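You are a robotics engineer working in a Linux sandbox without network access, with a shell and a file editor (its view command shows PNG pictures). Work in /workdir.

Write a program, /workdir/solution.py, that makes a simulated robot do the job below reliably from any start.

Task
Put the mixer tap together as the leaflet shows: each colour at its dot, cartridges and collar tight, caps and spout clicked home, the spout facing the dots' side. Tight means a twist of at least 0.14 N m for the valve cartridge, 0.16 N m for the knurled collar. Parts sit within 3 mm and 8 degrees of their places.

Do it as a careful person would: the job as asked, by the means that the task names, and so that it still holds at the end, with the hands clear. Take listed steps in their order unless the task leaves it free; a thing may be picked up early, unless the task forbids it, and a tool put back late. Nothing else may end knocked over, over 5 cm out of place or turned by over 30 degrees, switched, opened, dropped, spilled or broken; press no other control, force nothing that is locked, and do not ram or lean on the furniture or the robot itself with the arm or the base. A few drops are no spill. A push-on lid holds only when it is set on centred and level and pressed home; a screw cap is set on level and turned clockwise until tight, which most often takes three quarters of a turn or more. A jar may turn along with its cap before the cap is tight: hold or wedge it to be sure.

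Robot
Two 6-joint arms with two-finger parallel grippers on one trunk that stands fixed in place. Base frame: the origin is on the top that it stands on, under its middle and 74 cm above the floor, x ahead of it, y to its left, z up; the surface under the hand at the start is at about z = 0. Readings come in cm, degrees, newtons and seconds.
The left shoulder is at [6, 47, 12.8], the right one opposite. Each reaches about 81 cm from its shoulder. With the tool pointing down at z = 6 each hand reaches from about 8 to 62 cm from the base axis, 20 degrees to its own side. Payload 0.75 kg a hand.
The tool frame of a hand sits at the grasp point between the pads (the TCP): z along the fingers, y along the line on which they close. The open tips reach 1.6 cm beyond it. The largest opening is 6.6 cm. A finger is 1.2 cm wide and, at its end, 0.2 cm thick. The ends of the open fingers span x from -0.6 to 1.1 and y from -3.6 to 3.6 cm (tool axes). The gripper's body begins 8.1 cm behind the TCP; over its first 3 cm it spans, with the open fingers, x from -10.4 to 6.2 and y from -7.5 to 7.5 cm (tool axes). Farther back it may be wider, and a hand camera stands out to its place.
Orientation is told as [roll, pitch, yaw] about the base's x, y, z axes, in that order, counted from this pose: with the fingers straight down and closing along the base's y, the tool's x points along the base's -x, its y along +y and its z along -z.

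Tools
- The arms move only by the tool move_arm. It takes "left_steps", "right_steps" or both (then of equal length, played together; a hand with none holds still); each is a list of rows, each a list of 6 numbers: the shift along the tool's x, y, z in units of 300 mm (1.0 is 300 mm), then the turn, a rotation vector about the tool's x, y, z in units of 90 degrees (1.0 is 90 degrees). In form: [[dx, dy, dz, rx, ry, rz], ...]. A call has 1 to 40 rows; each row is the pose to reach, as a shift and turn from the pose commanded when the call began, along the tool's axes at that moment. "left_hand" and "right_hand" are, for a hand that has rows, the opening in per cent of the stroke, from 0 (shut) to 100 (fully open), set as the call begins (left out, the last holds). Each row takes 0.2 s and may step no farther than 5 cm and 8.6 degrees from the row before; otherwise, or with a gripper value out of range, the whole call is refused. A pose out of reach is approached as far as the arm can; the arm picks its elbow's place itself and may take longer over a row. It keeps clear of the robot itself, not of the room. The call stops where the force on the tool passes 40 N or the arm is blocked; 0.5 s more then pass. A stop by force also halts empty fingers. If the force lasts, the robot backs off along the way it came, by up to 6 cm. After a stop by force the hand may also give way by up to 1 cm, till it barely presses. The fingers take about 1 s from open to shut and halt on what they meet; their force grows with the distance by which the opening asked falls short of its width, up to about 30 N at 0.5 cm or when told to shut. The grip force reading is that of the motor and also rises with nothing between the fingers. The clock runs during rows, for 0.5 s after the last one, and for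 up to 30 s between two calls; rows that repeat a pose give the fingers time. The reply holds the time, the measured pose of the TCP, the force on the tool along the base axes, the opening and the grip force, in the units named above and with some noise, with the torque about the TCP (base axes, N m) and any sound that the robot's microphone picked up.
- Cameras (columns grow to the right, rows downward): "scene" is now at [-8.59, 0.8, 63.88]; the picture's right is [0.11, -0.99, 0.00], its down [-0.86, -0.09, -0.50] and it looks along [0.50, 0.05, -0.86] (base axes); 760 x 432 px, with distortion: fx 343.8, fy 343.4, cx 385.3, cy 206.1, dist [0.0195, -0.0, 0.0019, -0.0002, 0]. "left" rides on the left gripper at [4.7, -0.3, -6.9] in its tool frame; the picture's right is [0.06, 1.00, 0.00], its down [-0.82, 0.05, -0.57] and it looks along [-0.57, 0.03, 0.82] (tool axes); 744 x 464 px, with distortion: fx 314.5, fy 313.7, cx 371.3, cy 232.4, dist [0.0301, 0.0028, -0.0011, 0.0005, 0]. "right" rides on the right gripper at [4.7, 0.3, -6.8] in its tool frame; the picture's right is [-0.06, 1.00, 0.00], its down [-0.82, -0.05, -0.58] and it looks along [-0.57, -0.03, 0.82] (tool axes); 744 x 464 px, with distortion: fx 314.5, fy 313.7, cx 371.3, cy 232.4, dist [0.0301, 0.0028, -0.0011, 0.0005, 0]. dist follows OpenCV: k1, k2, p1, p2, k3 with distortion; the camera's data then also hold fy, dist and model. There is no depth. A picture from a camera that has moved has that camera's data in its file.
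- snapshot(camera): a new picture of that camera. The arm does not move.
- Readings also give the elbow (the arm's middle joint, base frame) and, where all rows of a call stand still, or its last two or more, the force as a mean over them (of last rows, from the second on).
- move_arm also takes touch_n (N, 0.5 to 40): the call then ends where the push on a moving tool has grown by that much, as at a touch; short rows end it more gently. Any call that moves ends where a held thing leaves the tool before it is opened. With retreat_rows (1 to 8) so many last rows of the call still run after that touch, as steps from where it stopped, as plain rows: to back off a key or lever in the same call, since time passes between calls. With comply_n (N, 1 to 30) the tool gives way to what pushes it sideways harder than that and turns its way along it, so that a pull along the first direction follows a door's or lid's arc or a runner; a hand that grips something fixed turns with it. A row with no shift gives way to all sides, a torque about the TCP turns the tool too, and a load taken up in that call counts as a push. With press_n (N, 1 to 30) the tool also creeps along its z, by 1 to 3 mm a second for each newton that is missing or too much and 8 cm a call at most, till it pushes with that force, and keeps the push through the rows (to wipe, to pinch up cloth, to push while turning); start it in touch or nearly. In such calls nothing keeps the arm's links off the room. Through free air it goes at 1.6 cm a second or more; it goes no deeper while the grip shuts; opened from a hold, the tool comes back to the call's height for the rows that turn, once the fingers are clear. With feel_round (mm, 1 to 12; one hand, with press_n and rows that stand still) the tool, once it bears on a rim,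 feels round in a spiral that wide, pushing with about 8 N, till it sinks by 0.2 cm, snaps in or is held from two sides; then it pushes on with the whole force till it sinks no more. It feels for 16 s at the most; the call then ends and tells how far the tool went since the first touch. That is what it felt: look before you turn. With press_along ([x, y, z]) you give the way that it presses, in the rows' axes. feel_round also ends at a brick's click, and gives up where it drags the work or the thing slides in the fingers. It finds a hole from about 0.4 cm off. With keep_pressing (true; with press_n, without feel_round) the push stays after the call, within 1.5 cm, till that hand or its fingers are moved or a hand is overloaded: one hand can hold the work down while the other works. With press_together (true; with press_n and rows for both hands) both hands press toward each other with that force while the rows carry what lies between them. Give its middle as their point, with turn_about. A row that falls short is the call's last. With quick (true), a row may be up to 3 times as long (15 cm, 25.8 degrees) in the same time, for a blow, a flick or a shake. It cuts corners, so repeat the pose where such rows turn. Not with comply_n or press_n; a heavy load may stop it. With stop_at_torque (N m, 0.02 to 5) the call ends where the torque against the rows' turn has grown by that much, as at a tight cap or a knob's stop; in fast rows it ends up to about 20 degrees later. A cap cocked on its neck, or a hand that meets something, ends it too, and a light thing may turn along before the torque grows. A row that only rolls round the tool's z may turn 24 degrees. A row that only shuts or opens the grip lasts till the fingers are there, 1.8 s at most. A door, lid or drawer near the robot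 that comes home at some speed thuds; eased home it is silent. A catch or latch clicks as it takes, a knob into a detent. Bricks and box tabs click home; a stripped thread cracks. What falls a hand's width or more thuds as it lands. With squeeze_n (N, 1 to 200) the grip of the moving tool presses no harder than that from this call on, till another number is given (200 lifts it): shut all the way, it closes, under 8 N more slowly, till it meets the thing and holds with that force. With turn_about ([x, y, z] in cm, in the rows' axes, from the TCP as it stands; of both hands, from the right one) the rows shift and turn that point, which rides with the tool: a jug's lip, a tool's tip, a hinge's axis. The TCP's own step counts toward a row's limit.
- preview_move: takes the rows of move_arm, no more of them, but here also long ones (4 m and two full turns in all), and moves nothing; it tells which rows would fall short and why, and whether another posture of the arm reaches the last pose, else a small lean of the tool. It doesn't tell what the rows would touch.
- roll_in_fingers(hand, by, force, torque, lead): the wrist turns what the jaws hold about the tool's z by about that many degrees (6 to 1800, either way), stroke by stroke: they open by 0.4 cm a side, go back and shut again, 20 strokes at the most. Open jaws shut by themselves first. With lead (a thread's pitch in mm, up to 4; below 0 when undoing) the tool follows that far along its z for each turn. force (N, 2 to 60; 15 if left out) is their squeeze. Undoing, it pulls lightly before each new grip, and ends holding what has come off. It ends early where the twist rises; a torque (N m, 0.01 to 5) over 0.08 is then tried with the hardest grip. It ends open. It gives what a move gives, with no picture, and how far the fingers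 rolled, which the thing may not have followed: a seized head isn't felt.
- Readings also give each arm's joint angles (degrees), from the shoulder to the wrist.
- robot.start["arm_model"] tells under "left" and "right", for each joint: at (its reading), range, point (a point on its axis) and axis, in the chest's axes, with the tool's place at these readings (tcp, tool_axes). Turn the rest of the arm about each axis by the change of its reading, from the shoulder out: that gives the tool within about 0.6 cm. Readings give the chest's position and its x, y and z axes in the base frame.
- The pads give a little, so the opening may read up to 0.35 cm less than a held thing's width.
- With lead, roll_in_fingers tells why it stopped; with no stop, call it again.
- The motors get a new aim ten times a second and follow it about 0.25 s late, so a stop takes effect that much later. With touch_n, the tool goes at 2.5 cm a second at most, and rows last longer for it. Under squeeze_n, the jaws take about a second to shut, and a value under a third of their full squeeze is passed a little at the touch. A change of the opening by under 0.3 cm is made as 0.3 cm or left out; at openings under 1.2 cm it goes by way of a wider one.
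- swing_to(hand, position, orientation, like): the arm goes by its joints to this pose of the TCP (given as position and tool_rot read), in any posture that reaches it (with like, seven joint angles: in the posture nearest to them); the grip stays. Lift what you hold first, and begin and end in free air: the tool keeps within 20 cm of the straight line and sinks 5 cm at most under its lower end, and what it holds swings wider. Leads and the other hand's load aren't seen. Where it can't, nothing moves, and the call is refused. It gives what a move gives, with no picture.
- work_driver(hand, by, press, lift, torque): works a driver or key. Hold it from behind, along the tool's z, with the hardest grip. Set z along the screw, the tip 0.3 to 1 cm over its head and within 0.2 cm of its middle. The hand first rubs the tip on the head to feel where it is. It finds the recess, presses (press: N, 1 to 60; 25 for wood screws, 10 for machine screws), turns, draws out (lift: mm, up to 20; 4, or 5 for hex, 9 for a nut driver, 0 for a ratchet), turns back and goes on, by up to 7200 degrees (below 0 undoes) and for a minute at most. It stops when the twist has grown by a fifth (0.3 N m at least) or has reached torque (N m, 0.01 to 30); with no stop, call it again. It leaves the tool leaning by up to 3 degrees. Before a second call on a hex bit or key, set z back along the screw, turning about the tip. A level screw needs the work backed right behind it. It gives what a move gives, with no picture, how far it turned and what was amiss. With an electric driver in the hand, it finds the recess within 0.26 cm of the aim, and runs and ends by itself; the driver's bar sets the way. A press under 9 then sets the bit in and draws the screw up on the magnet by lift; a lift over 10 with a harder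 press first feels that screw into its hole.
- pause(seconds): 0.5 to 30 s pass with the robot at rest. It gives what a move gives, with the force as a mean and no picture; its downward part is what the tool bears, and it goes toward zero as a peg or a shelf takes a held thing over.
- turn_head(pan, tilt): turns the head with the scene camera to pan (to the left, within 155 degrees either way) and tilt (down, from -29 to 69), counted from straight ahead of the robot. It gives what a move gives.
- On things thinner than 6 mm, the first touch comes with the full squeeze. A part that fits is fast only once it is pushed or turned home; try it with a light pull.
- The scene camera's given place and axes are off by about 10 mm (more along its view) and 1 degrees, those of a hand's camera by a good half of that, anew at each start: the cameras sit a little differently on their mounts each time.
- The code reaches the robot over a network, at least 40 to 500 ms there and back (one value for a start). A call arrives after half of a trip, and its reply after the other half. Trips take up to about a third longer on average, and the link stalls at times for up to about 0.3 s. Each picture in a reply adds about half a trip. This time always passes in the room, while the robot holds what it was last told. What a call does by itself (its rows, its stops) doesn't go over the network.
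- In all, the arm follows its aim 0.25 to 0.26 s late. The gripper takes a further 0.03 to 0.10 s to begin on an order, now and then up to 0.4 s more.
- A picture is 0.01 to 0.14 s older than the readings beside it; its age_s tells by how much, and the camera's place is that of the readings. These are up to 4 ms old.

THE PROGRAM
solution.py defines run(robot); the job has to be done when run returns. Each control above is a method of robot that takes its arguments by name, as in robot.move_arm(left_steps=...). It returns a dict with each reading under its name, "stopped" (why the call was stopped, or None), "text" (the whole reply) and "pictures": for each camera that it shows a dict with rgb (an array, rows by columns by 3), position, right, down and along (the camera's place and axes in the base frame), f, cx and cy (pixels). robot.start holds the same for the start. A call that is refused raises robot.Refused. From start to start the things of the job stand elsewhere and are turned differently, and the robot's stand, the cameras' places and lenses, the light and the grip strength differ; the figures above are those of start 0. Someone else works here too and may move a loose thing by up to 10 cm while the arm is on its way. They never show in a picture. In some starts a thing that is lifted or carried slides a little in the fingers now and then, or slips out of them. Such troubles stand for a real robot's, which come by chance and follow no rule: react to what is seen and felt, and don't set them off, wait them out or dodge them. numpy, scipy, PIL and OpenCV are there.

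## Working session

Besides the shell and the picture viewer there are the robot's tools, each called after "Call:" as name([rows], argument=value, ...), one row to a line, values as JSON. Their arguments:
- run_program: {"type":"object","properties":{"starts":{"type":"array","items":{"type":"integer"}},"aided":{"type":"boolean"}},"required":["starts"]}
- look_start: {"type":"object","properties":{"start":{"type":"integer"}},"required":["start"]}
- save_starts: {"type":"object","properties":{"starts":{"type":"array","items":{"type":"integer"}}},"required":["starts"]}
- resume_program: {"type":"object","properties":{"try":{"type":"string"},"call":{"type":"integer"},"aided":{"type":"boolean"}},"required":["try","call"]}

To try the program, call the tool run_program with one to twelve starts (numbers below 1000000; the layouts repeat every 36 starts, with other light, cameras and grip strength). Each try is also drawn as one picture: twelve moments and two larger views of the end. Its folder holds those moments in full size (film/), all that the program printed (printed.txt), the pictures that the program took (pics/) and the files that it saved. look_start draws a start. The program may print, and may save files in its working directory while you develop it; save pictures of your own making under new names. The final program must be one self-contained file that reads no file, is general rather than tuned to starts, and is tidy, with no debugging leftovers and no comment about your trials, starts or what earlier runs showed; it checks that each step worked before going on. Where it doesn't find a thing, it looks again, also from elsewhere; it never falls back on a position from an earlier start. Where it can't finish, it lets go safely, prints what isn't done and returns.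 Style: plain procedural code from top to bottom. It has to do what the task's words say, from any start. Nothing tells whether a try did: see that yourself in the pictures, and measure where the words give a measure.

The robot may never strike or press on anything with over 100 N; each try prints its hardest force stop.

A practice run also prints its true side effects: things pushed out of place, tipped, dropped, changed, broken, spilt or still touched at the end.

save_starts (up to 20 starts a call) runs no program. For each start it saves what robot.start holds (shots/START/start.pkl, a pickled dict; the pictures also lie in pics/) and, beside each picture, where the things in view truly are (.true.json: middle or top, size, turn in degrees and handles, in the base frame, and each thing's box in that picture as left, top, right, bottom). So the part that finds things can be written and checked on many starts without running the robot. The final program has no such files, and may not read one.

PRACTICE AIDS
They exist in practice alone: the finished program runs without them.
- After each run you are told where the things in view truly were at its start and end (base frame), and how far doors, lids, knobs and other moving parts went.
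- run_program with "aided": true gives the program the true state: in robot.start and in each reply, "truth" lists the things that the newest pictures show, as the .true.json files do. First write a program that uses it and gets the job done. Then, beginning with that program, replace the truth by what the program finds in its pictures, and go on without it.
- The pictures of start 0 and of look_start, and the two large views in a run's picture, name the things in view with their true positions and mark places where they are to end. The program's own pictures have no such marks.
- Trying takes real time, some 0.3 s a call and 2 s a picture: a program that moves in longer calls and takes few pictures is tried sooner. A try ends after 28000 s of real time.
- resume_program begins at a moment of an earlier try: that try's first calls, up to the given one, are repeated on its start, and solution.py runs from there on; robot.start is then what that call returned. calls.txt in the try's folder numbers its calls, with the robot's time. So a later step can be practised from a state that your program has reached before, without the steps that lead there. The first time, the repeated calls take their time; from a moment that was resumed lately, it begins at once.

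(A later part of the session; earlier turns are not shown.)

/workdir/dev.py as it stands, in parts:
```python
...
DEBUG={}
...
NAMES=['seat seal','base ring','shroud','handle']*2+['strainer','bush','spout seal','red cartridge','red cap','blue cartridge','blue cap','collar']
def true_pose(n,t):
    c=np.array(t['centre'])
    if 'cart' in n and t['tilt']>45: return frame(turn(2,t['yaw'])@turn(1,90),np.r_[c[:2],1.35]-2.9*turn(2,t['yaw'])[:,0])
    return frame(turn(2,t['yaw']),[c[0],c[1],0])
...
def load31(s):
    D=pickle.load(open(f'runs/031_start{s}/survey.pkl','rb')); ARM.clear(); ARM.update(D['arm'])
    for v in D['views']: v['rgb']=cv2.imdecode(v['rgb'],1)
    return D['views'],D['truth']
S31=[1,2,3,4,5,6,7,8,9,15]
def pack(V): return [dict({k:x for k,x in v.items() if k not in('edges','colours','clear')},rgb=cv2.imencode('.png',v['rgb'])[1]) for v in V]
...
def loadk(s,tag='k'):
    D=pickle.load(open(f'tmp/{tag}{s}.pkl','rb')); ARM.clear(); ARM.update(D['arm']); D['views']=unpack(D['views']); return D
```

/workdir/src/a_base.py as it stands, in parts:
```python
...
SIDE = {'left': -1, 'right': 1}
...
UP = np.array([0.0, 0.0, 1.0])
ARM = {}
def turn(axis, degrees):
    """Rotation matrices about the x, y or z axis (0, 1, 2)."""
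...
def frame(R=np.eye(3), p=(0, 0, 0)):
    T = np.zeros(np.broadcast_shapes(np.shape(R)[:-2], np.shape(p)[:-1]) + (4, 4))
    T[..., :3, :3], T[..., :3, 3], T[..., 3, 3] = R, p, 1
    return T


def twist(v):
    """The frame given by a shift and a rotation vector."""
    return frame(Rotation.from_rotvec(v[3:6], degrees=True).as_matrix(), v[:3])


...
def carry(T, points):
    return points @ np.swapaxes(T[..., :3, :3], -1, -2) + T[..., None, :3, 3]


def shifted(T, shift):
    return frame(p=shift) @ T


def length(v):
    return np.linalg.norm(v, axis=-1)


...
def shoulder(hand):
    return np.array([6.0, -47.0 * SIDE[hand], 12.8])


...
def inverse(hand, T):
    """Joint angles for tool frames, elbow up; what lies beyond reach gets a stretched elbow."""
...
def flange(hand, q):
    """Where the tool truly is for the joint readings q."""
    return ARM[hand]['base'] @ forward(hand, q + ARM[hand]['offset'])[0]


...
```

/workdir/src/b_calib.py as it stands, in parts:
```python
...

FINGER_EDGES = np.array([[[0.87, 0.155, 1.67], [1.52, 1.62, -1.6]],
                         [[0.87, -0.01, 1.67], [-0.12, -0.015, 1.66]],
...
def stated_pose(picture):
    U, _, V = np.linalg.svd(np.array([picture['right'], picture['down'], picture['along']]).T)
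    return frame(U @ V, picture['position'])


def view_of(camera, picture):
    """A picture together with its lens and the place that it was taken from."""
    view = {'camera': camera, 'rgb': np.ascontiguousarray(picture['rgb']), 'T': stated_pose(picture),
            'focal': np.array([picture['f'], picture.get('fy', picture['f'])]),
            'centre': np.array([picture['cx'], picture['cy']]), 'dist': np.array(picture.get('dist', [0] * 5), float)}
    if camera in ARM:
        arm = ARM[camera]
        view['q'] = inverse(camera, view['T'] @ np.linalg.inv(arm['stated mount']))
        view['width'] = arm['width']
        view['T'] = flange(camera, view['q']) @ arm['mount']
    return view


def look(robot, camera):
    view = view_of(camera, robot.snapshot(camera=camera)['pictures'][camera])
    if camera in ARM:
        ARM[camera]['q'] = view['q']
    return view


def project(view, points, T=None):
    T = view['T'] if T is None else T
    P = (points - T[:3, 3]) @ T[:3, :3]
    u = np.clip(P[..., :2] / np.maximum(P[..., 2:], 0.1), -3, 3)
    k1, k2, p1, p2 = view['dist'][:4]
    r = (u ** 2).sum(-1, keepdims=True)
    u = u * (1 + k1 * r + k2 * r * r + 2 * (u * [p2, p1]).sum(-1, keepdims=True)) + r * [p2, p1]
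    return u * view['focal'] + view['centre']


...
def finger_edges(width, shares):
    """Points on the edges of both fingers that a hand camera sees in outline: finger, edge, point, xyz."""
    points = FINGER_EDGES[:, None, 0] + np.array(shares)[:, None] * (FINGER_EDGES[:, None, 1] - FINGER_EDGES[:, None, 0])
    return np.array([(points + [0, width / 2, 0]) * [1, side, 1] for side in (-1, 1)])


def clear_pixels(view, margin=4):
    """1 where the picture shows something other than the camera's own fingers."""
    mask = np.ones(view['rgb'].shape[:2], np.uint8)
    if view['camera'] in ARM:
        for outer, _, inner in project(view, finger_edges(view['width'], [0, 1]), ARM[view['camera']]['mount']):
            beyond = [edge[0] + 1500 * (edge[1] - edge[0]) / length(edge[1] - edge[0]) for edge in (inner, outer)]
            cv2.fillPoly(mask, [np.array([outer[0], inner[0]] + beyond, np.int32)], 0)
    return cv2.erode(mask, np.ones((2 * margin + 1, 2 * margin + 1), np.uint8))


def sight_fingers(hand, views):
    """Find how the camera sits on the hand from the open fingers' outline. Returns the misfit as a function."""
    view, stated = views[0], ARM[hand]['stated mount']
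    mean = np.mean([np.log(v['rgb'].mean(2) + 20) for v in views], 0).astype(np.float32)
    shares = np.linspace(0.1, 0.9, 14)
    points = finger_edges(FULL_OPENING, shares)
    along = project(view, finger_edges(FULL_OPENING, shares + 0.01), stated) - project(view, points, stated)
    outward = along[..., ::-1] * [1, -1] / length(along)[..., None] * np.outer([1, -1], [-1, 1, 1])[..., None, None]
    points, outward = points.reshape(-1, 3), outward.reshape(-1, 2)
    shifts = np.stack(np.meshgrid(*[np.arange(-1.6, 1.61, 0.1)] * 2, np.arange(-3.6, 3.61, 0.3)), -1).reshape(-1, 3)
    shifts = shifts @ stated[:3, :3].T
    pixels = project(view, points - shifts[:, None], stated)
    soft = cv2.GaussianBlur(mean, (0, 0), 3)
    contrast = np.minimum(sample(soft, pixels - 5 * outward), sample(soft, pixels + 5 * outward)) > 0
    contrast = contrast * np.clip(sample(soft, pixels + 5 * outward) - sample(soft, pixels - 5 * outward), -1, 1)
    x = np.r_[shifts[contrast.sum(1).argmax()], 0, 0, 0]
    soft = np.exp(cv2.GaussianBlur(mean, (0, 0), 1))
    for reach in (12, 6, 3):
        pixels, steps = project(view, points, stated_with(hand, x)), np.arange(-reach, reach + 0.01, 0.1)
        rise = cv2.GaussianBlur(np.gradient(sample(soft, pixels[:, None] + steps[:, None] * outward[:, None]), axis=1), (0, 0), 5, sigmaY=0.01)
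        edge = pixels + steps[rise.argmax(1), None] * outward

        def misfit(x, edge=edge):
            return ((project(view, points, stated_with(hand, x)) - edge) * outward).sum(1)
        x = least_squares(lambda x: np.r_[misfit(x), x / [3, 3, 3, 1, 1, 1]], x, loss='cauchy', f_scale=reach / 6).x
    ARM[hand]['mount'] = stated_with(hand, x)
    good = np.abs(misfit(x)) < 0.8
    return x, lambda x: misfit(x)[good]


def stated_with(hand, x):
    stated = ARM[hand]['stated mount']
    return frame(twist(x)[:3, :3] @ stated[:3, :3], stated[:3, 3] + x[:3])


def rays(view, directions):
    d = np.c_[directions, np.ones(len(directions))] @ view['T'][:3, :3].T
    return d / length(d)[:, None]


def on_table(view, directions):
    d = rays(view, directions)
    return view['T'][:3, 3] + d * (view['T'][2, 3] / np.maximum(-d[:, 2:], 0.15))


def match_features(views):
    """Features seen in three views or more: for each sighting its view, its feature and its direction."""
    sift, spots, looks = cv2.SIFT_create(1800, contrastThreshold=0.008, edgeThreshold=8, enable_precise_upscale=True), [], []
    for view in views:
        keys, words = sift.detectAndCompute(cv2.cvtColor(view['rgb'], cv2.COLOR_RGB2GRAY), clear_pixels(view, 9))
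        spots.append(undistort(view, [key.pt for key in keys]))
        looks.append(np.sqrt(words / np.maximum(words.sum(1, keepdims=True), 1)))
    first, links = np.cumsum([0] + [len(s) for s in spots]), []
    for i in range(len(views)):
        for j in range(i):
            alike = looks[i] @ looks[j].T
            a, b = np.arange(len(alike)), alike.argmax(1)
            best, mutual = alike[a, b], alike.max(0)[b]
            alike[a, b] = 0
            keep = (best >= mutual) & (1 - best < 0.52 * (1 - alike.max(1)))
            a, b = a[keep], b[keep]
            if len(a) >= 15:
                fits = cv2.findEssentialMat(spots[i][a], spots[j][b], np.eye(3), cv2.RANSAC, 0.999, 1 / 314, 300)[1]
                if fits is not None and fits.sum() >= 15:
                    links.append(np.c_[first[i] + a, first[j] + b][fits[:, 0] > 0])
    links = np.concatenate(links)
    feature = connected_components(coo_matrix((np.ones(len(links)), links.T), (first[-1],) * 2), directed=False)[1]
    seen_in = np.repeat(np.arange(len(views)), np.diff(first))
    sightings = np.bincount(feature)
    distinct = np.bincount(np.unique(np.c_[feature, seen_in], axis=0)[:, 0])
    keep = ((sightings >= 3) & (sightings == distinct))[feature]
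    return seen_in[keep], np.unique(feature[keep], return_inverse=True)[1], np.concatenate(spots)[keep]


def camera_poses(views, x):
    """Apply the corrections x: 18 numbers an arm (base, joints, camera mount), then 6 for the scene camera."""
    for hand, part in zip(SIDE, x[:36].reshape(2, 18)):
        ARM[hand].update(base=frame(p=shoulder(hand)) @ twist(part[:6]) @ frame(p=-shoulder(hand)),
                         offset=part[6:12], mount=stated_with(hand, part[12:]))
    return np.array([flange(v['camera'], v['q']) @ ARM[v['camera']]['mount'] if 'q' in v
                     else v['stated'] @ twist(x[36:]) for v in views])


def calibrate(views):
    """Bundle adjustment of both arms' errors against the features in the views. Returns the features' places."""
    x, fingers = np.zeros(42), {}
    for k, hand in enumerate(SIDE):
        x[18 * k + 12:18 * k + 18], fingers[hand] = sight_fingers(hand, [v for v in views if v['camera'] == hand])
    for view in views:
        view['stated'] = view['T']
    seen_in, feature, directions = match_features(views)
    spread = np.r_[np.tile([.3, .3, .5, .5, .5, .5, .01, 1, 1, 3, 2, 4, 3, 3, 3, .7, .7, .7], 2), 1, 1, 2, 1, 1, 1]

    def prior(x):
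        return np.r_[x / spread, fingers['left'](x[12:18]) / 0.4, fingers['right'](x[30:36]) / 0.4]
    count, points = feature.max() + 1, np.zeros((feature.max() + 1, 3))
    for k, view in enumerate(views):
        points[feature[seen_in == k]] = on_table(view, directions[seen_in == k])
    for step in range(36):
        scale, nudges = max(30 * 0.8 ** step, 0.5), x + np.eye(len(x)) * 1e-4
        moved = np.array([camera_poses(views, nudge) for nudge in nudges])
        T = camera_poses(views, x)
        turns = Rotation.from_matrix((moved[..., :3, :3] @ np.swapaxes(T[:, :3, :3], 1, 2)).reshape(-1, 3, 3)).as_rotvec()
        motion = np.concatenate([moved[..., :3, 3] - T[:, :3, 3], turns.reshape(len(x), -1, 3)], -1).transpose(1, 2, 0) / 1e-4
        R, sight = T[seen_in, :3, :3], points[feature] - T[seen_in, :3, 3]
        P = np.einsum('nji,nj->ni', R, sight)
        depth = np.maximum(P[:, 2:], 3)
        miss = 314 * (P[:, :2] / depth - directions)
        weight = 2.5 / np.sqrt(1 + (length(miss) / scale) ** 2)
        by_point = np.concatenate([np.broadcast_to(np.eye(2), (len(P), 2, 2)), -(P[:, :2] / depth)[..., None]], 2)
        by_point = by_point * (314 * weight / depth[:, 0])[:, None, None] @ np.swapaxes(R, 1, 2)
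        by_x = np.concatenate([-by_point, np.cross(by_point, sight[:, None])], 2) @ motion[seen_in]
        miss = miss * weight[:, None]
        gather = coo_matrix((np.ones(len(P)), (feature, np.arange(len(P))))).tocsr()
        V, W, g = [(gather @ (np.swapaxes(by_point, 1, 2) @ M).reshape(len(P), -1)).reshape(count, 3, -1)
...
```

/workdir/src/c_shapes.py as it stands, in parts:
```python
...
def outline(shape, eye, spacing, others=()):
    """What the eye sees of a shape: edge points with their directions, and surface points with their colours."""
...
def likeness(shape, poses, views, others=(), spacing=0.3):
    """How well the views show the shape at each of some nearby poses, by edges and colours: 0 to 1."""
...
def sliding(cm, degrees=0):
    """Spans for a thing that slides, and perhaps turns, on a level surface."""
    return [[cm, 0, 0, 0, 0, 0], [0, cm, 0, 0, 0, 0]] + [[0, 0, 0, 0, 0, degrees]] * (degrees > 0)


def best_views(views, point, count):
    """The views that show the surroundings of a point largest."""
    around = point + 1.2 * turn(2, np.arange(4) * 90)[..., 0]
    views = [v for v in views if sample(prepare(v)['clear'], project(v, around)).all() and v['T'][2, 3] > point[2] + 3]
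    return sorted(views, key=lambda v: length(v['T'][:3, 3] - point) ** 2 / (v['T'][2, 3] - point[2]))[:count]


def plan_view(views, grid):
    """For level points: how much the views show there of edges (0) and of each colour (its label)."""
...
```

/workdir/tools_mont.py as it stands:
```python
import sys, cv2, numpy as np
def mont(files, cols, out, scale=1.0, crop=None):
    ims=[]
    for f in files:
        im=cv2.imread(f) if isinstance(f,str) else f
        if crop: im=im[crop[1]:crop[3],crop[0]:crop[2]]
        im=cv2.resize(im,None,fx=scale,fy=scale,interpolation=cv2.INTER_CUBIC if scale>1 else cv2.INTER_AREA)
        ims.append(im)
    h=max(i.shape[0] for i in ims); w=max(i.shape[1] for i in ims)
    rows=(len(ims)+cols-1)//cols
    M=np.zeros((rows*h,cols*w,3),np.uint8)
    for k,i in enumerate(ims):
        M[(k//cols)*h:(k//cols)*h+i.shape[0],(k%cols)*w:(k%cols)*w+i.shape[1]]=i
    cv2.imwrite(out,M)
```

```bash
cd /workdir && python3 - <<'EOF'
s=open('src/b_calib.py').read()
s=s[:s.index('def camera_poses')]
old=s[s.index('def view_of'):s.index('def project')]
new='''def look(robot, hand):
    """A picture by a hand's camera, together with its lens and the place that it was taken from."""
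    arm, picture = ARM[hand], robot.snapshot(camera=hand)['pictures'][hand]
    arm['q'] = inverse(hand, stated_pose(picture) @ np.linalg.inv(arm['stated mount']))
    return {'hand': hand, 'q': arm['q'], 'width': arm['width'], 'T': flange(hand, arm['q']) @ arm['mount'],
            'rgb': np.ascontiguousarray(picture['rgb']), 'focal': np.array([picture['f'], picture.get('fy', picture['f'])]),
            'centre': np.array([picture['cx'], picture['cy']]), 'dist': np.array(picture.get('dist', [0] * 5), float)}


'''
s=s.replace(old,new)
old=s[s.index('def clear_pixels'):s.index('def sight_fingers')]
new='''def clear_pixels(view, margin=4):
    """1 where the picture shows something other than the camera's own fingers."""
    mask = np.ones(view['rgb'].shape[:2], np.uint8)
    for outer, _, inner in project(view, finger_edges(view['width'], [0, 1]), ARM[view['hand']]['mount']):
        beyond = [edge[0] + 1500 * (edge[1] - edge[0]) / length(edge[1] - edge[0]) for edge in (inner, outer)]
        cv2.fillPoly(mask, [np.array([outer[0], inner[0]] + beyond, np.int32)], 0)
    return cv2.erode(mask, np.ones((2 * margin + 1, 2 * margin + 1), np.uint8))


'''
s=s.replace(old,new)
s=s.replace('''Find how the camera sits on the hand from the open fingers' outline. Returns the misfit as a function.''','''Find how the camera sits on the hand from the outline of the open fingers.''')
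s=s.replace('''    ARM[hand]['mount'] = stated_with(hand, x)
    good = np.abs(misfit(x)) < 0.8
    return x, lambda x: misfit(x)[good]
''','''    good = np.abs(misfit(x)) < 0.8
    ARM[hand].update({'errors': np.r_[np.zeros(12), x], 'mount': stated_with(hand, x), 'finger misfit': lambda x: misfit(x)[good]})
''')
s=s.replace('''def rays(view, directions):
    d = np.c_[directions, np.ones(len(directions))] @ view['T'][:3, :3].T
    return d / length(d)[:, None]


def on_table(view, directions):
    d = rays(view, directions)
    return view['T'][:3, 3] + d * (view['T'][2, 3] / np.maximum(-d[:, 2:], 0.15))


''','')
s=s.replace('''for each sighting its view, its feature and its direction."""''','''a row for each sighting, with view, feature and direction."""''')
s=s.replace('''    return seen_in[keep], np.unique(feature[keep], return_inverse=True)[1], np.concatenate(spots)[keep]
''','''    return np.c_[seen_in, feature, np.concatenate(spots)][keep]
''')
s+='''def camera_poses(views, x):
    """Where the views were taken, given the errors x: for each arm those of its base, its joints and its camera."""
    poses, q = np.zeros((len(views), 4, 4)), np.array([view['q'] for view in views])
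    for hand, part in zip(SIDE, x.reshape(2, 18)):
        ARM[hand].update(errors=part, base=frame(p=shoulder(hand)) @ twist(part[:6]) @ frame(p=-shoulder(hand)),
                         offset=part[6:12], mount=stated_with(hand, part[12:]))
        own = [view['hand'] == hand for view in views]
        poses[own] = flange(hand, q[own]) @ ARM[hand]['mount']
    return poses


def adjust(views, sightings, heights):
    """Bundle adjustment of both arms' errors. Features lie at their given heights, else mostly on the table.
    Returns the places of the features that were found well."""
    seen_in, directions = sightings[:, 0].astype(int), sightings[:, 2:]
    names, feature = np.unique(sightings[:, 1], return_inverse=True)
    known, level = np.isin(names, list(heights)), np.array([heights.get(name, 0.0) for name in names])
    spread = np.tile([.3, .3, .5, .5, .5, .5, .01, 1, 1, 3, 2, 4, 3, 3, 3, .7, .7, .7], 2)

    def prior(x):
        return np.r_[x / spread, ARM['left']['finger misfit'](x[12:18]) / 0.4, ARM['right']['finger misfit'](x[30:]) / 0.4]
    x = np.r_[ARM['left']['errors'], ARM['right']['errors']]
    T, points = camera_poses(views, x)[seen_in], np.zeros((len(names), 3))
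    rays = np.einsum('nij,nj->ni', T[:, :3, :3], np.c_[directions, np.ones(len(T))])
    points[feature] = T[:, :3, 3] + rays * (T[:, 2, 3] / np.maximum(-rays[:, 2], 0.2))[:, None]
    gather = coo_matrix((np.ones(len(T)), (feature, np.arange(len(T))))).tocsr()
    for step in range(36):
        scale, nudges = max(30 * 0.8 ** step, 0.5), x + np.eye(len(x)) * 1e-4
        moved = np.array([camera_poses(views, nudge) for nudge in nudges])
        T = camera_poses(views, x)
        turns = Rotation.from_matrix((moved[..., :3, :3] @ np.swapaxes(T[:, :3, :3], 1, 2)).reshape(-1, 3, 3)).as_rotvec()
        motion = np.concatenate([moved[..., :3, 3] - T[:, :3, 3], turns.reshape(len(x), -1, 3)], -1).transpose(1, 2, 0) / 1e-4
        R, sight = T[seen_in, :3, :3], points[feature] - T[seen_in, :3, 3]
        P = np.einsum('nji,nj->ni', R, sight)
        depth = np.maximum(P[:, 2:], 3)
        miss = FOCAL * (P[:, :2] / depth - directions)
        weight = 2.5 / np.sqrt(1 + (length(miss) / (scale + known[feature])) ** 2)
        by_point = np.concatenate([np.broadcast_to(np.eye(2), (len(P), 2, 2)), -(P[:, :2] / depth)[..., None]], 2)
        by_point = by_point * (FOCAL * weight / depth[:, 0])[:, None, None] @ np.swapaxes(R, 1, 2)
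        by_x = np.concatenate([-by_point, np.cross(by_point, sight[:, None])], 2) @ motion[seen_in]
        miss = miss * weight[:, None]
        V, W, g = [(gather @ (np.swapaxes(by_point, 1, 2) @ M).reshape(len(P), -1)).reshape(len(names), 3, -1)
                   for M in (by_point, by_x, miss[..., None])]
        above, slack = points[:, 2] - level, 0.2 * scale
        firmness = np.where(known, 4, 1 / (1 + (above / slack) ** 2) ** 2) / slack ** 2
        V[:, 2, 2] += firmness
        g[:, 2, 0] += firmness * above
        V = np.linalg.inv(V + 0.02 * np.eye(3))
        A = np.r_[by_x.reshape(-1, len(x)), (np.array([prior(nudge) for nudge in nudges]) - prior(x)).T / 1e-4]
        Y, W = (V @ W).reshape(-1, len(x)), W.reshape(-1, len(x))
        change = np.linalg.solve(A.T @ A - W.T @ Y, Y.T @ g.ravel() - A.T @ np.r_[miss.ravel(), prior(x)])
        points -= np.clip((V @ g)[..., 0] + (Y @ change).reshape(-1, 3), -8, 8)
        x = x + change
    for view, T in zip(views, camera_poses(views, x)):
        view['T'] = T
    DEBUG.update(x=x, error=length(miss) / weight, seen_in=seen_in, known=known[feature], points=points, above=above[known])  # DEBUG
    return points[(gather @ (length(miss) / weight > 1.5) == 0) & (np.trace(V, axis1=1, axis2=2) < 0.5)]
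'''
s=s.replace("1 / 314","1 / FOCAL").replace("FINGER_EDGES = ","FOCAL = 314\nFINGER_EDGES = ",1)
open('src/b_calib.py','w').write(s)
s=open('dev.py').read()
s=s.replace("    for v in D['views']: v['rgb']=cv2.imdecode(v['rgb'],1)\n","    for v in D['views']: v['rgb']=cv2.imdecode(v['rgb'],1); v['hand']=v['camera']\n")
s+='''
def armstate(): return {h:{k:x for k,x in ARM[h].items() if k!='finger misfit'} for h in ARM}
def refingers(V):
    for h in SIDE:
        keep=dict(ARM[h]); sight_fingers(h,[v for v in V if v['hand']==h and v['width']>6.4][:13]); keep['finger misfit']=ARM[h]['finger misfit']; ARM[h]=keep
'''
open('dev.py','w').write(s)
EOF
cat > t1.py <<'EOF'
from dev import *
for s in S31[int(sys.argv[1])::2]:
    V,truth=load31(s); t=time.time()
    for h in SIDE: sight_fingers(h,[v for v in V if v['hand']==h])
    t1=time.time(); F=match_features(V); t2=time.time(); P=adjust(V,F,{})
    print(s,'%.1f %.1f %.1fs'%(t1-t,t2-t1,time.time()-t2),len(P),'med %.2f'%np.median(DEBUG['error']),end=' ')
    pickle.dump(dict(arm=armstate(),views=pack(V),truth=truth,P=P,F=F),open(f'tmp/k{s}.pkl','wb'))
    sp=[]
    for n,t in zip(NAMES,truth):
        if n in('shroud','handle','collar') or 'cart' in n: continue
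        T=true_pose(n,t); E=[]
        for v in best_views(V,T[:3,3],6):
            p,sc=fit(SHAPES[n],T,[v],sliding(2.5),.15)
            if sc>.3: E.append(p[:2,3]-T[:2,3])
        if len(E)>1: sp.append(length(E-np.median(E,0)).max())
    print('spread',np.array(sp))
EOF
export OMP_NUM_THREADS=1 OPENBLAS_NUM_THREADS=1; python3 t1.py 0 > tmp/o0.txt & python3 t1.py 1 > tmp/o1.txt; wait; cat tmp/o0.txt tmp/o1.txt
```

```text
1 1.8 7.7 0.6s 182 med 0.22 spread [0.14 0.13 0.32 0.34 0.28 0.25 0.45 0.2  0.21]
3 1.6 6.4 0.5s 181 med 0.19 spread [0.23 0.47 0.14 0.44 0.1  0.12 0.28 0.15 0.1 ]
5 1.6 7.8 0.8s 205 med 0.19 spread [0.19 0.28 0.09 0.48 0.23 0.37 0.34 0.1  0.15]
7 1.4 6.8 0.7s 343 med 0.21 spread [0.66 1.78 1.39 2.26 2.1  0.68 1.51 1.23 2.23]
9 1.4 8.5 0.9s 294 med 0.22 spread [0.86 1.67 0.9  1.25 1.   1.62 0.85 1.24 1.08]
2 1.7 7.5 0.7s 252 med 0.17 spread [0.15 0.46 0.11 0.23 0.19 0.19 0.37 0.06 0.1 ]
4 1.6 6.6 0.8s 268 med 0.27 spread [0.97 0.4  1.23 1.31 1.31 0.68 0.93 1.28]
6 1.7 6.7 0.8s 344 med 0.21 spread [1.96 0.34 1.03 1.41 2.65 1.69 2.18 1.6  1.88]
8 1.6 7.0 0.5s 209 med 0.20 spread [1.33 1.92 1.22 0.85 1.52 0.91 1.85 0.5  2.  ]
15 1.5 8.4 0.6s 290 med 0.19 spread [0.18 0.17 0.57 0.37 0.93 0.24 0.44 0.18 0.31]
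```

```bash
cd /workdir && cat > src/d_find.py <<'EOF'


# ---------------------------------------------------------------- finding the things on the table

CELL = 0.3
TABLE = np.stack(np.meshgrid(np.arange(-12, 72, CELL), np.arange(-60, 72, CELL), [0.0], indexing='ij'), -1)[:, :, 0]
PART_COUNT = {'strainer': 1, 'spout seal': 1, 'red cartridge': 1, 'blue cartridge': 1, 'red cap': 1, 'blue cap': 1,
              'base ring': 2, 'seat seal': 2, 'collar': 1, 'handle': 2, 'shroud': 2, 'bush': 1}
WORLD = {}


def blurred(image, cm):
    return cv2.GaussianBlur(image, (0, 0), cm / CELL)


def peaks(evidence, count, apart=2.0):
    """The places on the table with the most evidence."""
    size = 2 * int(apart / CELL) + 1
    top = (evidence == cv2.dilate(evidence, np.ones((size, size)))) & (evidence > 0.1 * evidence.max())
    return TABLE[top][np.argsort(-evidence[top])[:count]]


def evidence_for(name, plan):
    """Where the plan view has edges and the colours that suit a thing."""
    size = max(s['radii'][0] for s in SHAPES[name])
    evidence = blurred(plan[..., 0], 0.7 * size)
    for colour in {s['colour'] for s in SHAPES[name]} - {'chrome'}:
        evidence = evidence * blurred(plan[..., LABEL[colour]], 0.7 * size)
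    return evidence


def sight_landmarks(views, things, reach):
    """Sightings of the things' middles, each measured in one view alone, and their heights."""
    sightings, heights = [], {}
    for name, pose in things:
        middle = np.mean([carry(s['T'], s['height'] * UP[None])[0] for s in SHAPES[name]], 0)
        landmark, rows = -1 - len(heights), []
        for view in best_views(views, pose[:3, 3], 10):
            own, score = fit(SHAPES[name], pose, [view], sliding(reach), 0.15)
            seen = (carry(own, middle[None])[0] - view['T'][:3, 3]) @ view['T'][:3, :3]
            if score > 0.42:
                rows.append([view['number'], landmark, *(seen[:2] / seen[2])])
        if len(rows) >= 2:
            sightings, heights[landmark] = sightings + rows, carry(pose, middle[None])[0, 2]
    return np.array(sightings).reshape(-1, 4), heights
EOF
cat > t2.py <<'EOF'
from dev import *
def spread(V,truth):
    sp=[]
    for n,t in zip(NAMES,truth):
        if n in('shroud','handle','collar') or 'cart' in n: continue
        T=true_pose(n,t); E=[]
        for v in best_views(V,T[:3,3],6):
            p,sc=fit(SHAPES[n],T,[v],sliding(2.5),.15)
            if sc>.4: E.append(p[:2,3]-T[:2,3])
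        if len(E)>1: sp.append(length(E-np.median(E,0)).max())
    return np.array(sp)
for s in S31[int(sys.argv[1])::2]:
    D=loadk(s); V=D['views']; refingers(V); t=time.time()
    for k,v in enumerate(V): v['number']=k
    plan=plan_view(V,TABLE+.8*UP); t1=time.time()
    things=[(n,frame(p=p)) for n in ('strainer','spout seal','red cap','blue cap','base ring','seat seal') for p in peaks(evidence_for(n,plan),PART_COUNT[n]+3,4)]
    S,H=sight_landmarks(V,things,3); t2=time.time(); x0=np.r_[ARM['left']['errors'],ARM['right']['errors']]
    P=adjust(V,np.r_[D['F'],S],H); K=DEBUG['known']
    print(s,'%.1f %.1f'%(t1-t,t2-t1),len(H),len(S),'med %.2f lm %.2f bad %d'%(np.median(DEBUG['error']),np.median(DEBUG['error'][K]),(DEBUG['error'][K]>2).sum()),'above',DEBUG['above'],'\n   spread',spread(V,D['truth']))
    if s in(7,6): print(x0.reshape(2,18)); print(DEBUG['x'].reshape(2,18))
    pickle.dump(dict(D,arm=armstate(),views=pack(V),P=P),open(f'tmp/l{s}.pkl','wb'))
EOF
export OMP_NUM_THREADS=1 OPENBLAS_NUM_THREADS=1; python3 t2.py 0 > tmp/o0.txt & python3 t2.py 1 > tmp/o1.txt; wait; cat tmp/o0.txt tmp/o1.txt
```

```text
1 3.6 2.5 5 34 med 0.23 lm 0.50 bad 2 above [ 0.04  0.   -0.04 -0.03  0.02] 
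   spread [0.14 0.17 0.17 0.32 0.06 0.16 0.16 0.14 0.12]
3 4.4 2.2 6 42 med 0.20 lm 0.38 bad 5 above [ 0.09 -0.04  0.04 -0.04 -0.04 -0.03] 
   spread [0.11 0.2  0.08 0.39 0.07 0.1  0.09 0.11 0.05]
5 4.5 2.7 6 34 med 0.20 lm 0.38 bad 4 above [ 0.05 -0.03  0.05  0.02 -0.08 -0.01] 
   spread [0.11 0.45 0.12 0.75 0.11 0.16 0.11 0.05 0.07]
7 4.4 2.8 5 25 med 0.22 lm 0.33 bad 3 above [ 0.07 -0.01 -0.02 -0.07 -0.05] 
   spread [0.18 0.6  0.24 0.14 0.1  0.17 0.14 0.08]
[[-0.02 -0.01 -0.96 -0.02  0.59 -0.25  0.   -0.11  0.18 -0.82  0.91 -2.78  0.07  0.45  0.73 -0.22 -0.45  0.3 ]
 [ 0.02  0.01 -0.57  0.07  0.86  0.15  0.   -0.31  0.74 -0.45  0.55  3.49 -0.18 -0.18  0.82 -0.18 -0.03  0.23]]
[[-0.03  0.01  0.03 -0.1   0.55 -0.29  0.   -0.11  0.17 -0.82  0.93 -2.77  0.07  0.45  0.73 -0.22 -0.45  0.3 ]
 [ 0.03 -0.01  0.44 -0.09  0.85  0.16  0.   -0.44  0.68 -0.46  0.65  3.49 -0.18 -0.19  0.82 -0.23 -0.09  0.2 ]]
9 3.7 2.7 4 18 med 0.22 lm 0.35 bad 2 above [ 0.03  0.05 -0.04 -0.05] 
   spread [0.07 0.11 0.1  0.17 0.13 0.25 0.29 0.08 0.11]
2 4.4 2.6 6 33 med 0.18 lm 0.56 bad 4 above [ 0.09 -0.07  0.05 -0.11 -0.07  0.05] 
   spread [0.24 0.25 0.16 0.17 0.1  0.45 0.36 0.16 0.09]
4 4.5 2.2 4 21 med 0.27 lm 0.38 bad 0 above [ 0.02 -0.03  0.02  0.  ] 
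   spread [0.16 0.04 0.09 0.11 0.08 0.04 0.12 0.09 0.04]
6 4.4 2.8 4 19 med 0.21 lm 0.83 bad 4 above [-0.07  0.08 -0.07  0.05] 
   spread [0.16 0.07 0.12 0.59 0.24 0.2  0.29 0.16 0.27]
[[ 0.21 -0.04 -1.09 -0.05  0.25  0.34 -0.    1.1   0.02  3.01 -2.07  2.09 -0.37  0.15  0.59  0.23  0.02  0.56]
 [-0.21  0.03 -1.38 -0.15  1.57  0.61  0.   -0.24 -0.27 -3.57 -0.49  1.66 -0.67  0.36  0.77  0.73  0.56 -0.02]]
[[ 0.21 -0.03  0.24 -0.07 -0.54  0.38 -0.    1.04  0.12  3.03 -2.14  2.02 -0.37  0.16  0.6   0.26 -0.02  0.58]
 [-0.22  0.04  0.03 -0.23  0.76  0.6   0.   -0.22 -0.29 -3.57 -0.48  1.66 -0.67  0.36  0.77  0.73  0.56 -0.02]]
8 3.8 2.6 6 35 med 0.21 lm 0.43 bad 5 above [ 0.09 -0.03  0.04 -0.06 -0.02 -0.03] 
   spread [0.12 0.22 0.13 0.24 0.11 0.3  0.26 0.11 0.19]
15 4.3 2.3 5 28 med 0.19 lm 0.45 bad 1 above [ 0.05 -0.   -0.02 -0.05  0.03] 
   spread [0.11 0.04 0.17 0.32 0.43 0.07 0.11 0.06 0.07]
```

```bash
cd /workdir && python3 - <<'EOF'
s=open('src/b_calib.py').read()
s=s.replace('''        above, slack = points[:, 2] - level, 0.2 * scale
        firmness = np.where(known, 4, 1 / (1 + (above / slack) ** 2) ** 2) / slack ** 2
        V[:, 2, 2] += firmness
''','''        above = points[:, 2] - level
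        firmness = known * 100 / (scale ** 2 + (3 * above) ** 2)
        V[:, 2, 2] += firmness
''').replace('Features lie at their given heights, else mostly on the table.','Some features lie at known heights.')
open('src/b_calib.py','w').write(s)
EOF
cat >> src/d_find.py <<'EOF'


def yawed(angles):
    return frame(turn(2, np.array(angles, float)))


def resting_poses(name):
    """The ways in which a thing may be lying about, with its middle over the origin."""
    if 'cartridge' in name:
        return np.r_[yawed(range(0, 360, 15)) @ frame(turn(1, 90), [-2.9, 0, 1.35]), yawed([0])]
    return yawed({'handle': range(0, 90, 10), 'spout': range(0, 360, 10), 'bosses': range(-90, 90, 6)}.get(name, [0]))


def recognise(name, spot, views, reach=1.0):
    """The likeliest pose of a thing near a spot, and its likeness."""
    shape, near, rests = SHAPES[name], best_views(views, spot, 4), resting_poses(name)
    core = [s for s in shape if length(s['T'][:2, 3]) + length(s['T'][:2, 2]) < 0.01]
    if name in ('handle', 'spout'):
        pose, score = fit(core[:3], frame(p=spot), near, sliding(reach), 0.2, rounds=1)
        spot, reach = pose[:3, 3], 0.2
        if score < 0.15:
            return pose, 0
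    pose = max((fit(shape, shifted(rest, spot), near, sliding(reach), 0.2, rounds=1) for rest in rests), key=lambda f: f[1])[0]
    return fit(shape, pose, near, sliding(0.3, 6 * (len(rests) > 1)), 0.12)


def middle_of(name, pose):
    return carry(pose, np.mean([s['T'][:3, 3] + s['T'][:3, 2] * s['height'] / 2 for s in SHAPES[name]], 0)[None])[0]
EOF
python3 - <<'EOF'
s=open('/workdir/src/d_find.py').read()
a=s.index('def sight_landmarks'); b=s.index('def yawed')
lm='''

def sight_landmarks(views, things, reach):
    """Sightings of the things' middles, each measured in one view alone, and their heights."""
    sightings, heights = [], {}
    for name, pose in things:
        landmark, rows = -1 - len(heights), []
        for view in best_views(views, pose[:3, 3], 10):
            own, score = fit(SHAPES[name], pose, [view], sliding(reach), 0.15)
            seen = (middle_of(name, own) - view['T'][:3, 3]) @ view['T'][:3, :3]
            if score > 0.4:
                rows.append([view['number'], landmark, *(seen[:2] / seen[2])])
        if len(rows) >= 2:
            sightings, heights[landmark] = sightings + rows, middle_of(name, pose)[2]
    return np.array(sightings).reshape(-1, 4), heights
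'''
open('/workdir/src/d_find.py','w').write(s[:a]+s[b:]+lm)
EOF
cat > t2.py <<'EOF'
from dev import *
for s in S31[int(sys.argv[1])::2]:
    V,truth=load31(s); F=loadk(s)['F']; V,truth=load31(s)
    for k,v in enumerate(V): v['number']=k
    for h in SIDE: sight_fingers(h,[v for v in V if v['hand']==h])
    adjust(V,F,{})
    plan=plan_view(V,TABLE+.8*UP)
    things=[(n,frame(p=p)) for n in ('strainer','spout seal','red cap','blue cap','base ring','seat seal') for p in peaks(evidence_for(n,plan),PART_COUNT[n]+3,3)]
    S,H=sight_landmarks(V,things,2); P=adjust(V,np.r_[F,S],H); K=DEBUG['known']
    print(s,len(H),len(S),'med %.2f lm %.2f bad %d'%(np.median(DEBUG['error']),np.median(DEBUG['error'][K]),(DEBUG['error'][K]>2).sum()),'above',DEBUG['above'])
    plan=plan_view(V,TABLE+1.0*UP)
    pickle.dump(dict(arm=armstate(),views=pack(V),truth=truth,P=P,F=F,plan=plan.astype(np.float16)),open(f'tmp/l{s}.pkl','wb'))
    out=[]
    for n,t in zip(NAMES,truth):
        T=true_pose(n,t); p,sc=recognise(n,np.r_[t['centre'][:2],0],V); pk=peaks(evidence_for(n,plan),200); d=length(pk[:,:2]-t['centre'][:2])
        out.append('%s %.2f/%d/%.1f'%(n[:2]+n[-3:],sc,d.argmin(),d.min()))
    print('   ',' '.join(out))
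EOF
export OMP_NUM_THREADS=1 OPENBLAS_NUM_THREADS=1; python3 t2.py 0 > tmp/o0.txt & python3 t2.py 1 > tmp/o1.txt; wait; cat tmp/o0.txt tmp/o1.txt
```

```text
1 5 37 med 0.23 lm 0.41 bad 0 above [ 1.42  0.01 -0.02 -0.04  0.02]
    seeal 0.64/17/0.3 baing 0.62/14/0.7 shoud 0.51/16/2.1 hadle 0.46/4/0.8 seeal 0.59/29/0.6 baing 0.54/16/0.4 shoud 0.57/10/5.6 hadle 0.37/16/1.2 stner 0.81/0/0.6 buush 0.60/46/0.2 speal 0.70/0/0.6 redge 0.43/0/0.9 recap 0.73/0/0.7 bldge 0.48/0/1.3 blcap 0.63/0/0.8 colar 0.61/27/1.6
3 5 38 med 0.20 lm 0.35 bad 0 above [-0.01  1.52 -0.01 -0.01  0.01]
    seeal 0.74/17/0.6 baing 0.60/14/0.6 shoud 0.51/16/2.7 hadle 0.50/6/1.1 seeal 0.75/20/0.5 baing 0.44/19/0.8 shoud 0.51/28/1.7 hadle 0.46/10/0.9 stner 0.81/0/0.4 buush 0.84/41/0.8 speal 0.81/0/0.6 redge 0.48/0/1.9 recap 0.73/0/0.8 bldge 0.50/0/0.4 blcap 0.73/0/0.7 colar 0.61/23/1.8
5 6 36 med 0.19 lm 0.30 bad 1 above [ 1.56 -0.01  1.4   0.03 -0.06  0.01]
    seeal 0.69/17/0.3 baing 0.56/11/0.6 shoud 0.53/26/1.5 hadle 0.35/7/0.5 seeal 0.74/22/0.5 baing 0.50/14/0.2 shoud 0.54/31/1.0 hadle 0.39/17/0.6 stner 0.78/0/0.4 buush 0.52/52/0.4 speal 0.52/0/0.9 redge 0.30/0/0.9 recap 0.74/0/0.7 bldge 0.37/0/0.8 blcap 0.67/0/0.6 colar 0.51/17/1.0
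7 5 27 med 0.22 lm 0.36 bad 0 above [ 1.55 -0.01  0.01 -0.05  0.02]
    seeal 0.74/13/0.4 baing 0.52/14/0.7 shoud 0.40/20/2.3 hadle 0.42/7/1.0 seeal 0.58/16/0.6 baing 0.37/16/0.3 shoud 0.57/27/1.6 hadle 0.40/8/0.7 stner 0.71/0/0.2 buush 0.81/40/0.6 speal 0.77/0/0.5 redge 0.43/0/1.0 recap 0.67/0/0.6 bldge 0.38/0/0.6 blcap 0.68/0/0.1 colar 0.58/27/1.3
9 4 19 med 0.22 lm 0.36 bad 0 above [ 1.43  0.03 -0.03 -0.02]
    seeal 0.72/8/0.8 baing 0.47/11/0.8 shoud 0.58/35/0.6 hadle 0.51/2/0.7 seeal 0.60/18/0.4 baing 0.57/12/0.7 shoud 0.57/36/0.9 hadle 0.41/12/0.2 stner 0.79/0/0.5 buush 0.46/34/0.4 speal 0.36/12/0.3 redge 0.43/0/0.4 recap 0.58/0/0.4 bldge 0.48/0/1.6 blcap 0.49/1/0.5 colar 0.68/22/1.2
2 6 33 med 0.18 lm 0.46 bad 0 above [ 1.32 -0.02  1.26 -0.02 -0.02  0.02]
    seeal 0.74/20/0.7 baing 0.48/16/0.4 shoud 0.61/21/1.5 hadle 0.53/4/0.6 seeal 0.71/23/0.3 baing 0.50/14/0.1 shoud 0.55/13/1.5 hadle 0.37/13/1.4 stner 0.77/0/0.6 buush 0.81/33/0.4 speal 0.70/0/0.5 redge 0.43/0/0.9 recap 0.59/0/0.6 bldge 0.52/0/0.4 blcap 0.64/0/0.5 colar 0.64/28/0.9
4 6 31 med 0.27 lm 0.50 bad 0 above [ 0.    0.01  1.36 -0.   -0.   -0.03]
    seeal 0.68/9/0.6 baing 0.38/9/1.5 shoud 0.47/32/1.4 hadle 0.44/2/1.6 seeal 0.62/4/0.6 baing 0.40/12/0.3 shoud 0.52/39/1.1 hadle 0.27/16/0.4 stner 0.70/0/0.2 buush 0.78/39/0.6 speal 0.74/0/0.7 redge 0.23/0/1.2 recap 0.54/0/0.4 bldge 0.23/0/0.9 blcap 0.39/0/1.2 colar 0.53/18/0.7
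6 4 23 med 0.21 lm 0.49 bad 0 above [ 1.41 -0.03 -0.03  0.03]
    seeal 0.50/12/0.7 baing 0.40/11/1.5 shoud 0.53/30/1.4 hadle 0.48/4/1.6 seeal 0.55/11/0.5 baing 0.28/12/0.7 shoud 0.54/24/0.9 hadle 0.43/7/0.2 stner 0.63/0/0.5 buush 0.65/37/0.7 speal 0.63/8/0.9 redge 0.38/0/0.7 recap 0.66/0/0.5 bldge 0.44/0/1.1 blcap 0.68/0/0.9 colar 0.63/20/1.0
8 6 38 med 0.21 lm 0.43 bad 0 above [ 1.42 -0.01  1.43 -0.02 -0.01 -0.01]
    seeal 0.68/17/0.2 baing 0.54/10/0.5 shoud 0.53/18/2.1 hadle 0.36/3/1.3 seeal 0.63/23/0.4 baing 0.41/9/12.9 shoud 0.54/35/0.7 hadle 0.52/5/0.7 stner 0.72/0/0.4 buush 0.68/33/0.4 speal 0.78/0/0.2 redge 0.33/0/1.0 recap 0.70/0/0.2 bldge 0.47/0/1.3 blcap 0.61/1/0.3 colar 0.57/19/1.5
15 5 29 med 0.19 lm 0.42 bad 0 above [ 1.46 -0.   -0.01 -0.03  0.02]
    seeal 0.81/12/0.2 baing 0.58/9/0.5 shoud 0.54/29/1.2 hadle 0.46/5/0.8 seeal 0.56/20/0.2 baing 0.43/12/0.4 shoud 0.50/36/1.3 hadle 0.42/11/0.6 stner 0.76/0/0.2 buush 0.39/50/0.4 speal 0.76/3/0.1 redge 0.50/0/0.3 recap 0.62/1/0.6 bldge 0.36/0/0.9 blcap 0.61/0/0.1 colar 0.73/12/1.6
```

```bash
cd /workdir && python3 - <<'EOF'
s=open('/workdir/src/d_find.py').read()
a=s.index('def peaks'); b=s.index('def evidence_for')
s=s[:a]+'''def peaks(evidence, count, apart):
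    """The places on the table with the most evidence."""
    evidence, least, spots = evidence.copy(), 0.15 * evidence.max(), []
    while len(spots) < count and evidence.max() > least:
        spots.append(TABLE.reshape(-1, 3)[evidence.argmax()])
        evidence[length(TABLE - spots[-1]) < apart] = 0
    return spots


'''+s[b:]
s+='''

def find_leaflet(points):
    """The frame of the leaflet (x along its foot, y up its face) and its extent, from the features on it."""
    points = points[points[:, 2] > 1]
    trios = points[np.random.default_rng(0).integers(len(points), size=(400, 3))]
    normals = np.cross(trios[:, 1] - trios[:, 0], trios[:, 2] - trios[:, 0]) + 1e-9
    flat = np.abs(((points - trios[:, :1]) * normals[:, None]).sum(2)) < 0.4 * length(normals)[:, None]
    points = points[flat[(flat.sum(1) * (length(normals) > 10)).argmax()]]
    normal = np.linalg.svd(points - points.mean(0))[2][2]
    normal *= np.sign(normal[2])
    foot = np.cross(UP, normal) / length(normal[:2])
    slope = np.cross(normal, foot)
    T = frame(np.c_[foot, slope, normal], points.mean(0) - slope * points[:, 2].mean() / slope[2])
    return T, (points - T[:3, 3]) @ T[:3, :2]
'''
open('/workdir/src/d_find.py','w').write(s)
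EOF
cat > t3.py <<'EOF'
from dev import *
ims=[]
for s in S31:
    D=loadk(s,'l'); T,uv=find_leaflet(D['P'])
    U,Vv=np.meshgrid(np.arange(-40,40,.25),np.arange(40,-3,-.25)); G=carry(T,np.stack([U,Vv,U*0],-1).reshape(-1,3)).reshape(U.shape+(3,))
    M=plan_view(D['views'],G); im=cv2.cvtColor((M[...,LABEL['white']]*255).astype(np.uint8),8)
    for p in uv: cv2.circle(im,(int((p[0]+40)*4),int((40-p[1])*4)),1,(0,0,255),-1)
    ims.append(im); print(s,T[:3,3],T[:3,2],uv.min(0),uv.max(0),len(uv))
mont(ims,4,'tmp/m.png',1)
EOF
python3 t3.py
```

```text
1 [45.03  1.56 -0.  ] [-0.86 -0.06  0.5 ] [-15.89   1.27] [23.23 23.59] 168
2 [52.98  2.63  0.  ] [-0.87 -0.    0.5 ] [-20.35   1.43] [19.55 22.79] 216
3 [51.75 -0.75 -0.  ] [-0.87 -0.05  0.5 ] [-15.68   1.36] [24.48 23.72] 147
4 [47.92 17.15  0.  ] [-0.87  0.03  0.5 ] [-19.31   1.51] [20.91 23.47] 258
5 [52.78 11.61 -0.  ] [-0.87 -0.    0.49] [-22.     1.25] [18.23 19.37] 188
6 [51.99  0.77  0.  ] [-0.86 -0.01  0.5 ] [-19.12   1.34] [20.81 23.49] 321
7 [47.88  2.52 -0.  ] [-0.86  0.    0.5 ] [-16.08   1.38] [25.96 22.52] 275
8 [53.32  1.35  0.  ] [-0.86  0.    0.5 ] [-21.78   1.53] [17.72 21.18] 197
9 [51.53  3.4  -0.  ] [-0.86 -0.06  0.5 ] [-33.27   1.14] [20.75 23.4 ] 259
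15 [53.18  2.28  0.  ] [-0.87 -0.    0.5 ] [-20.61   1.65] [18.48 19.21] 262
```

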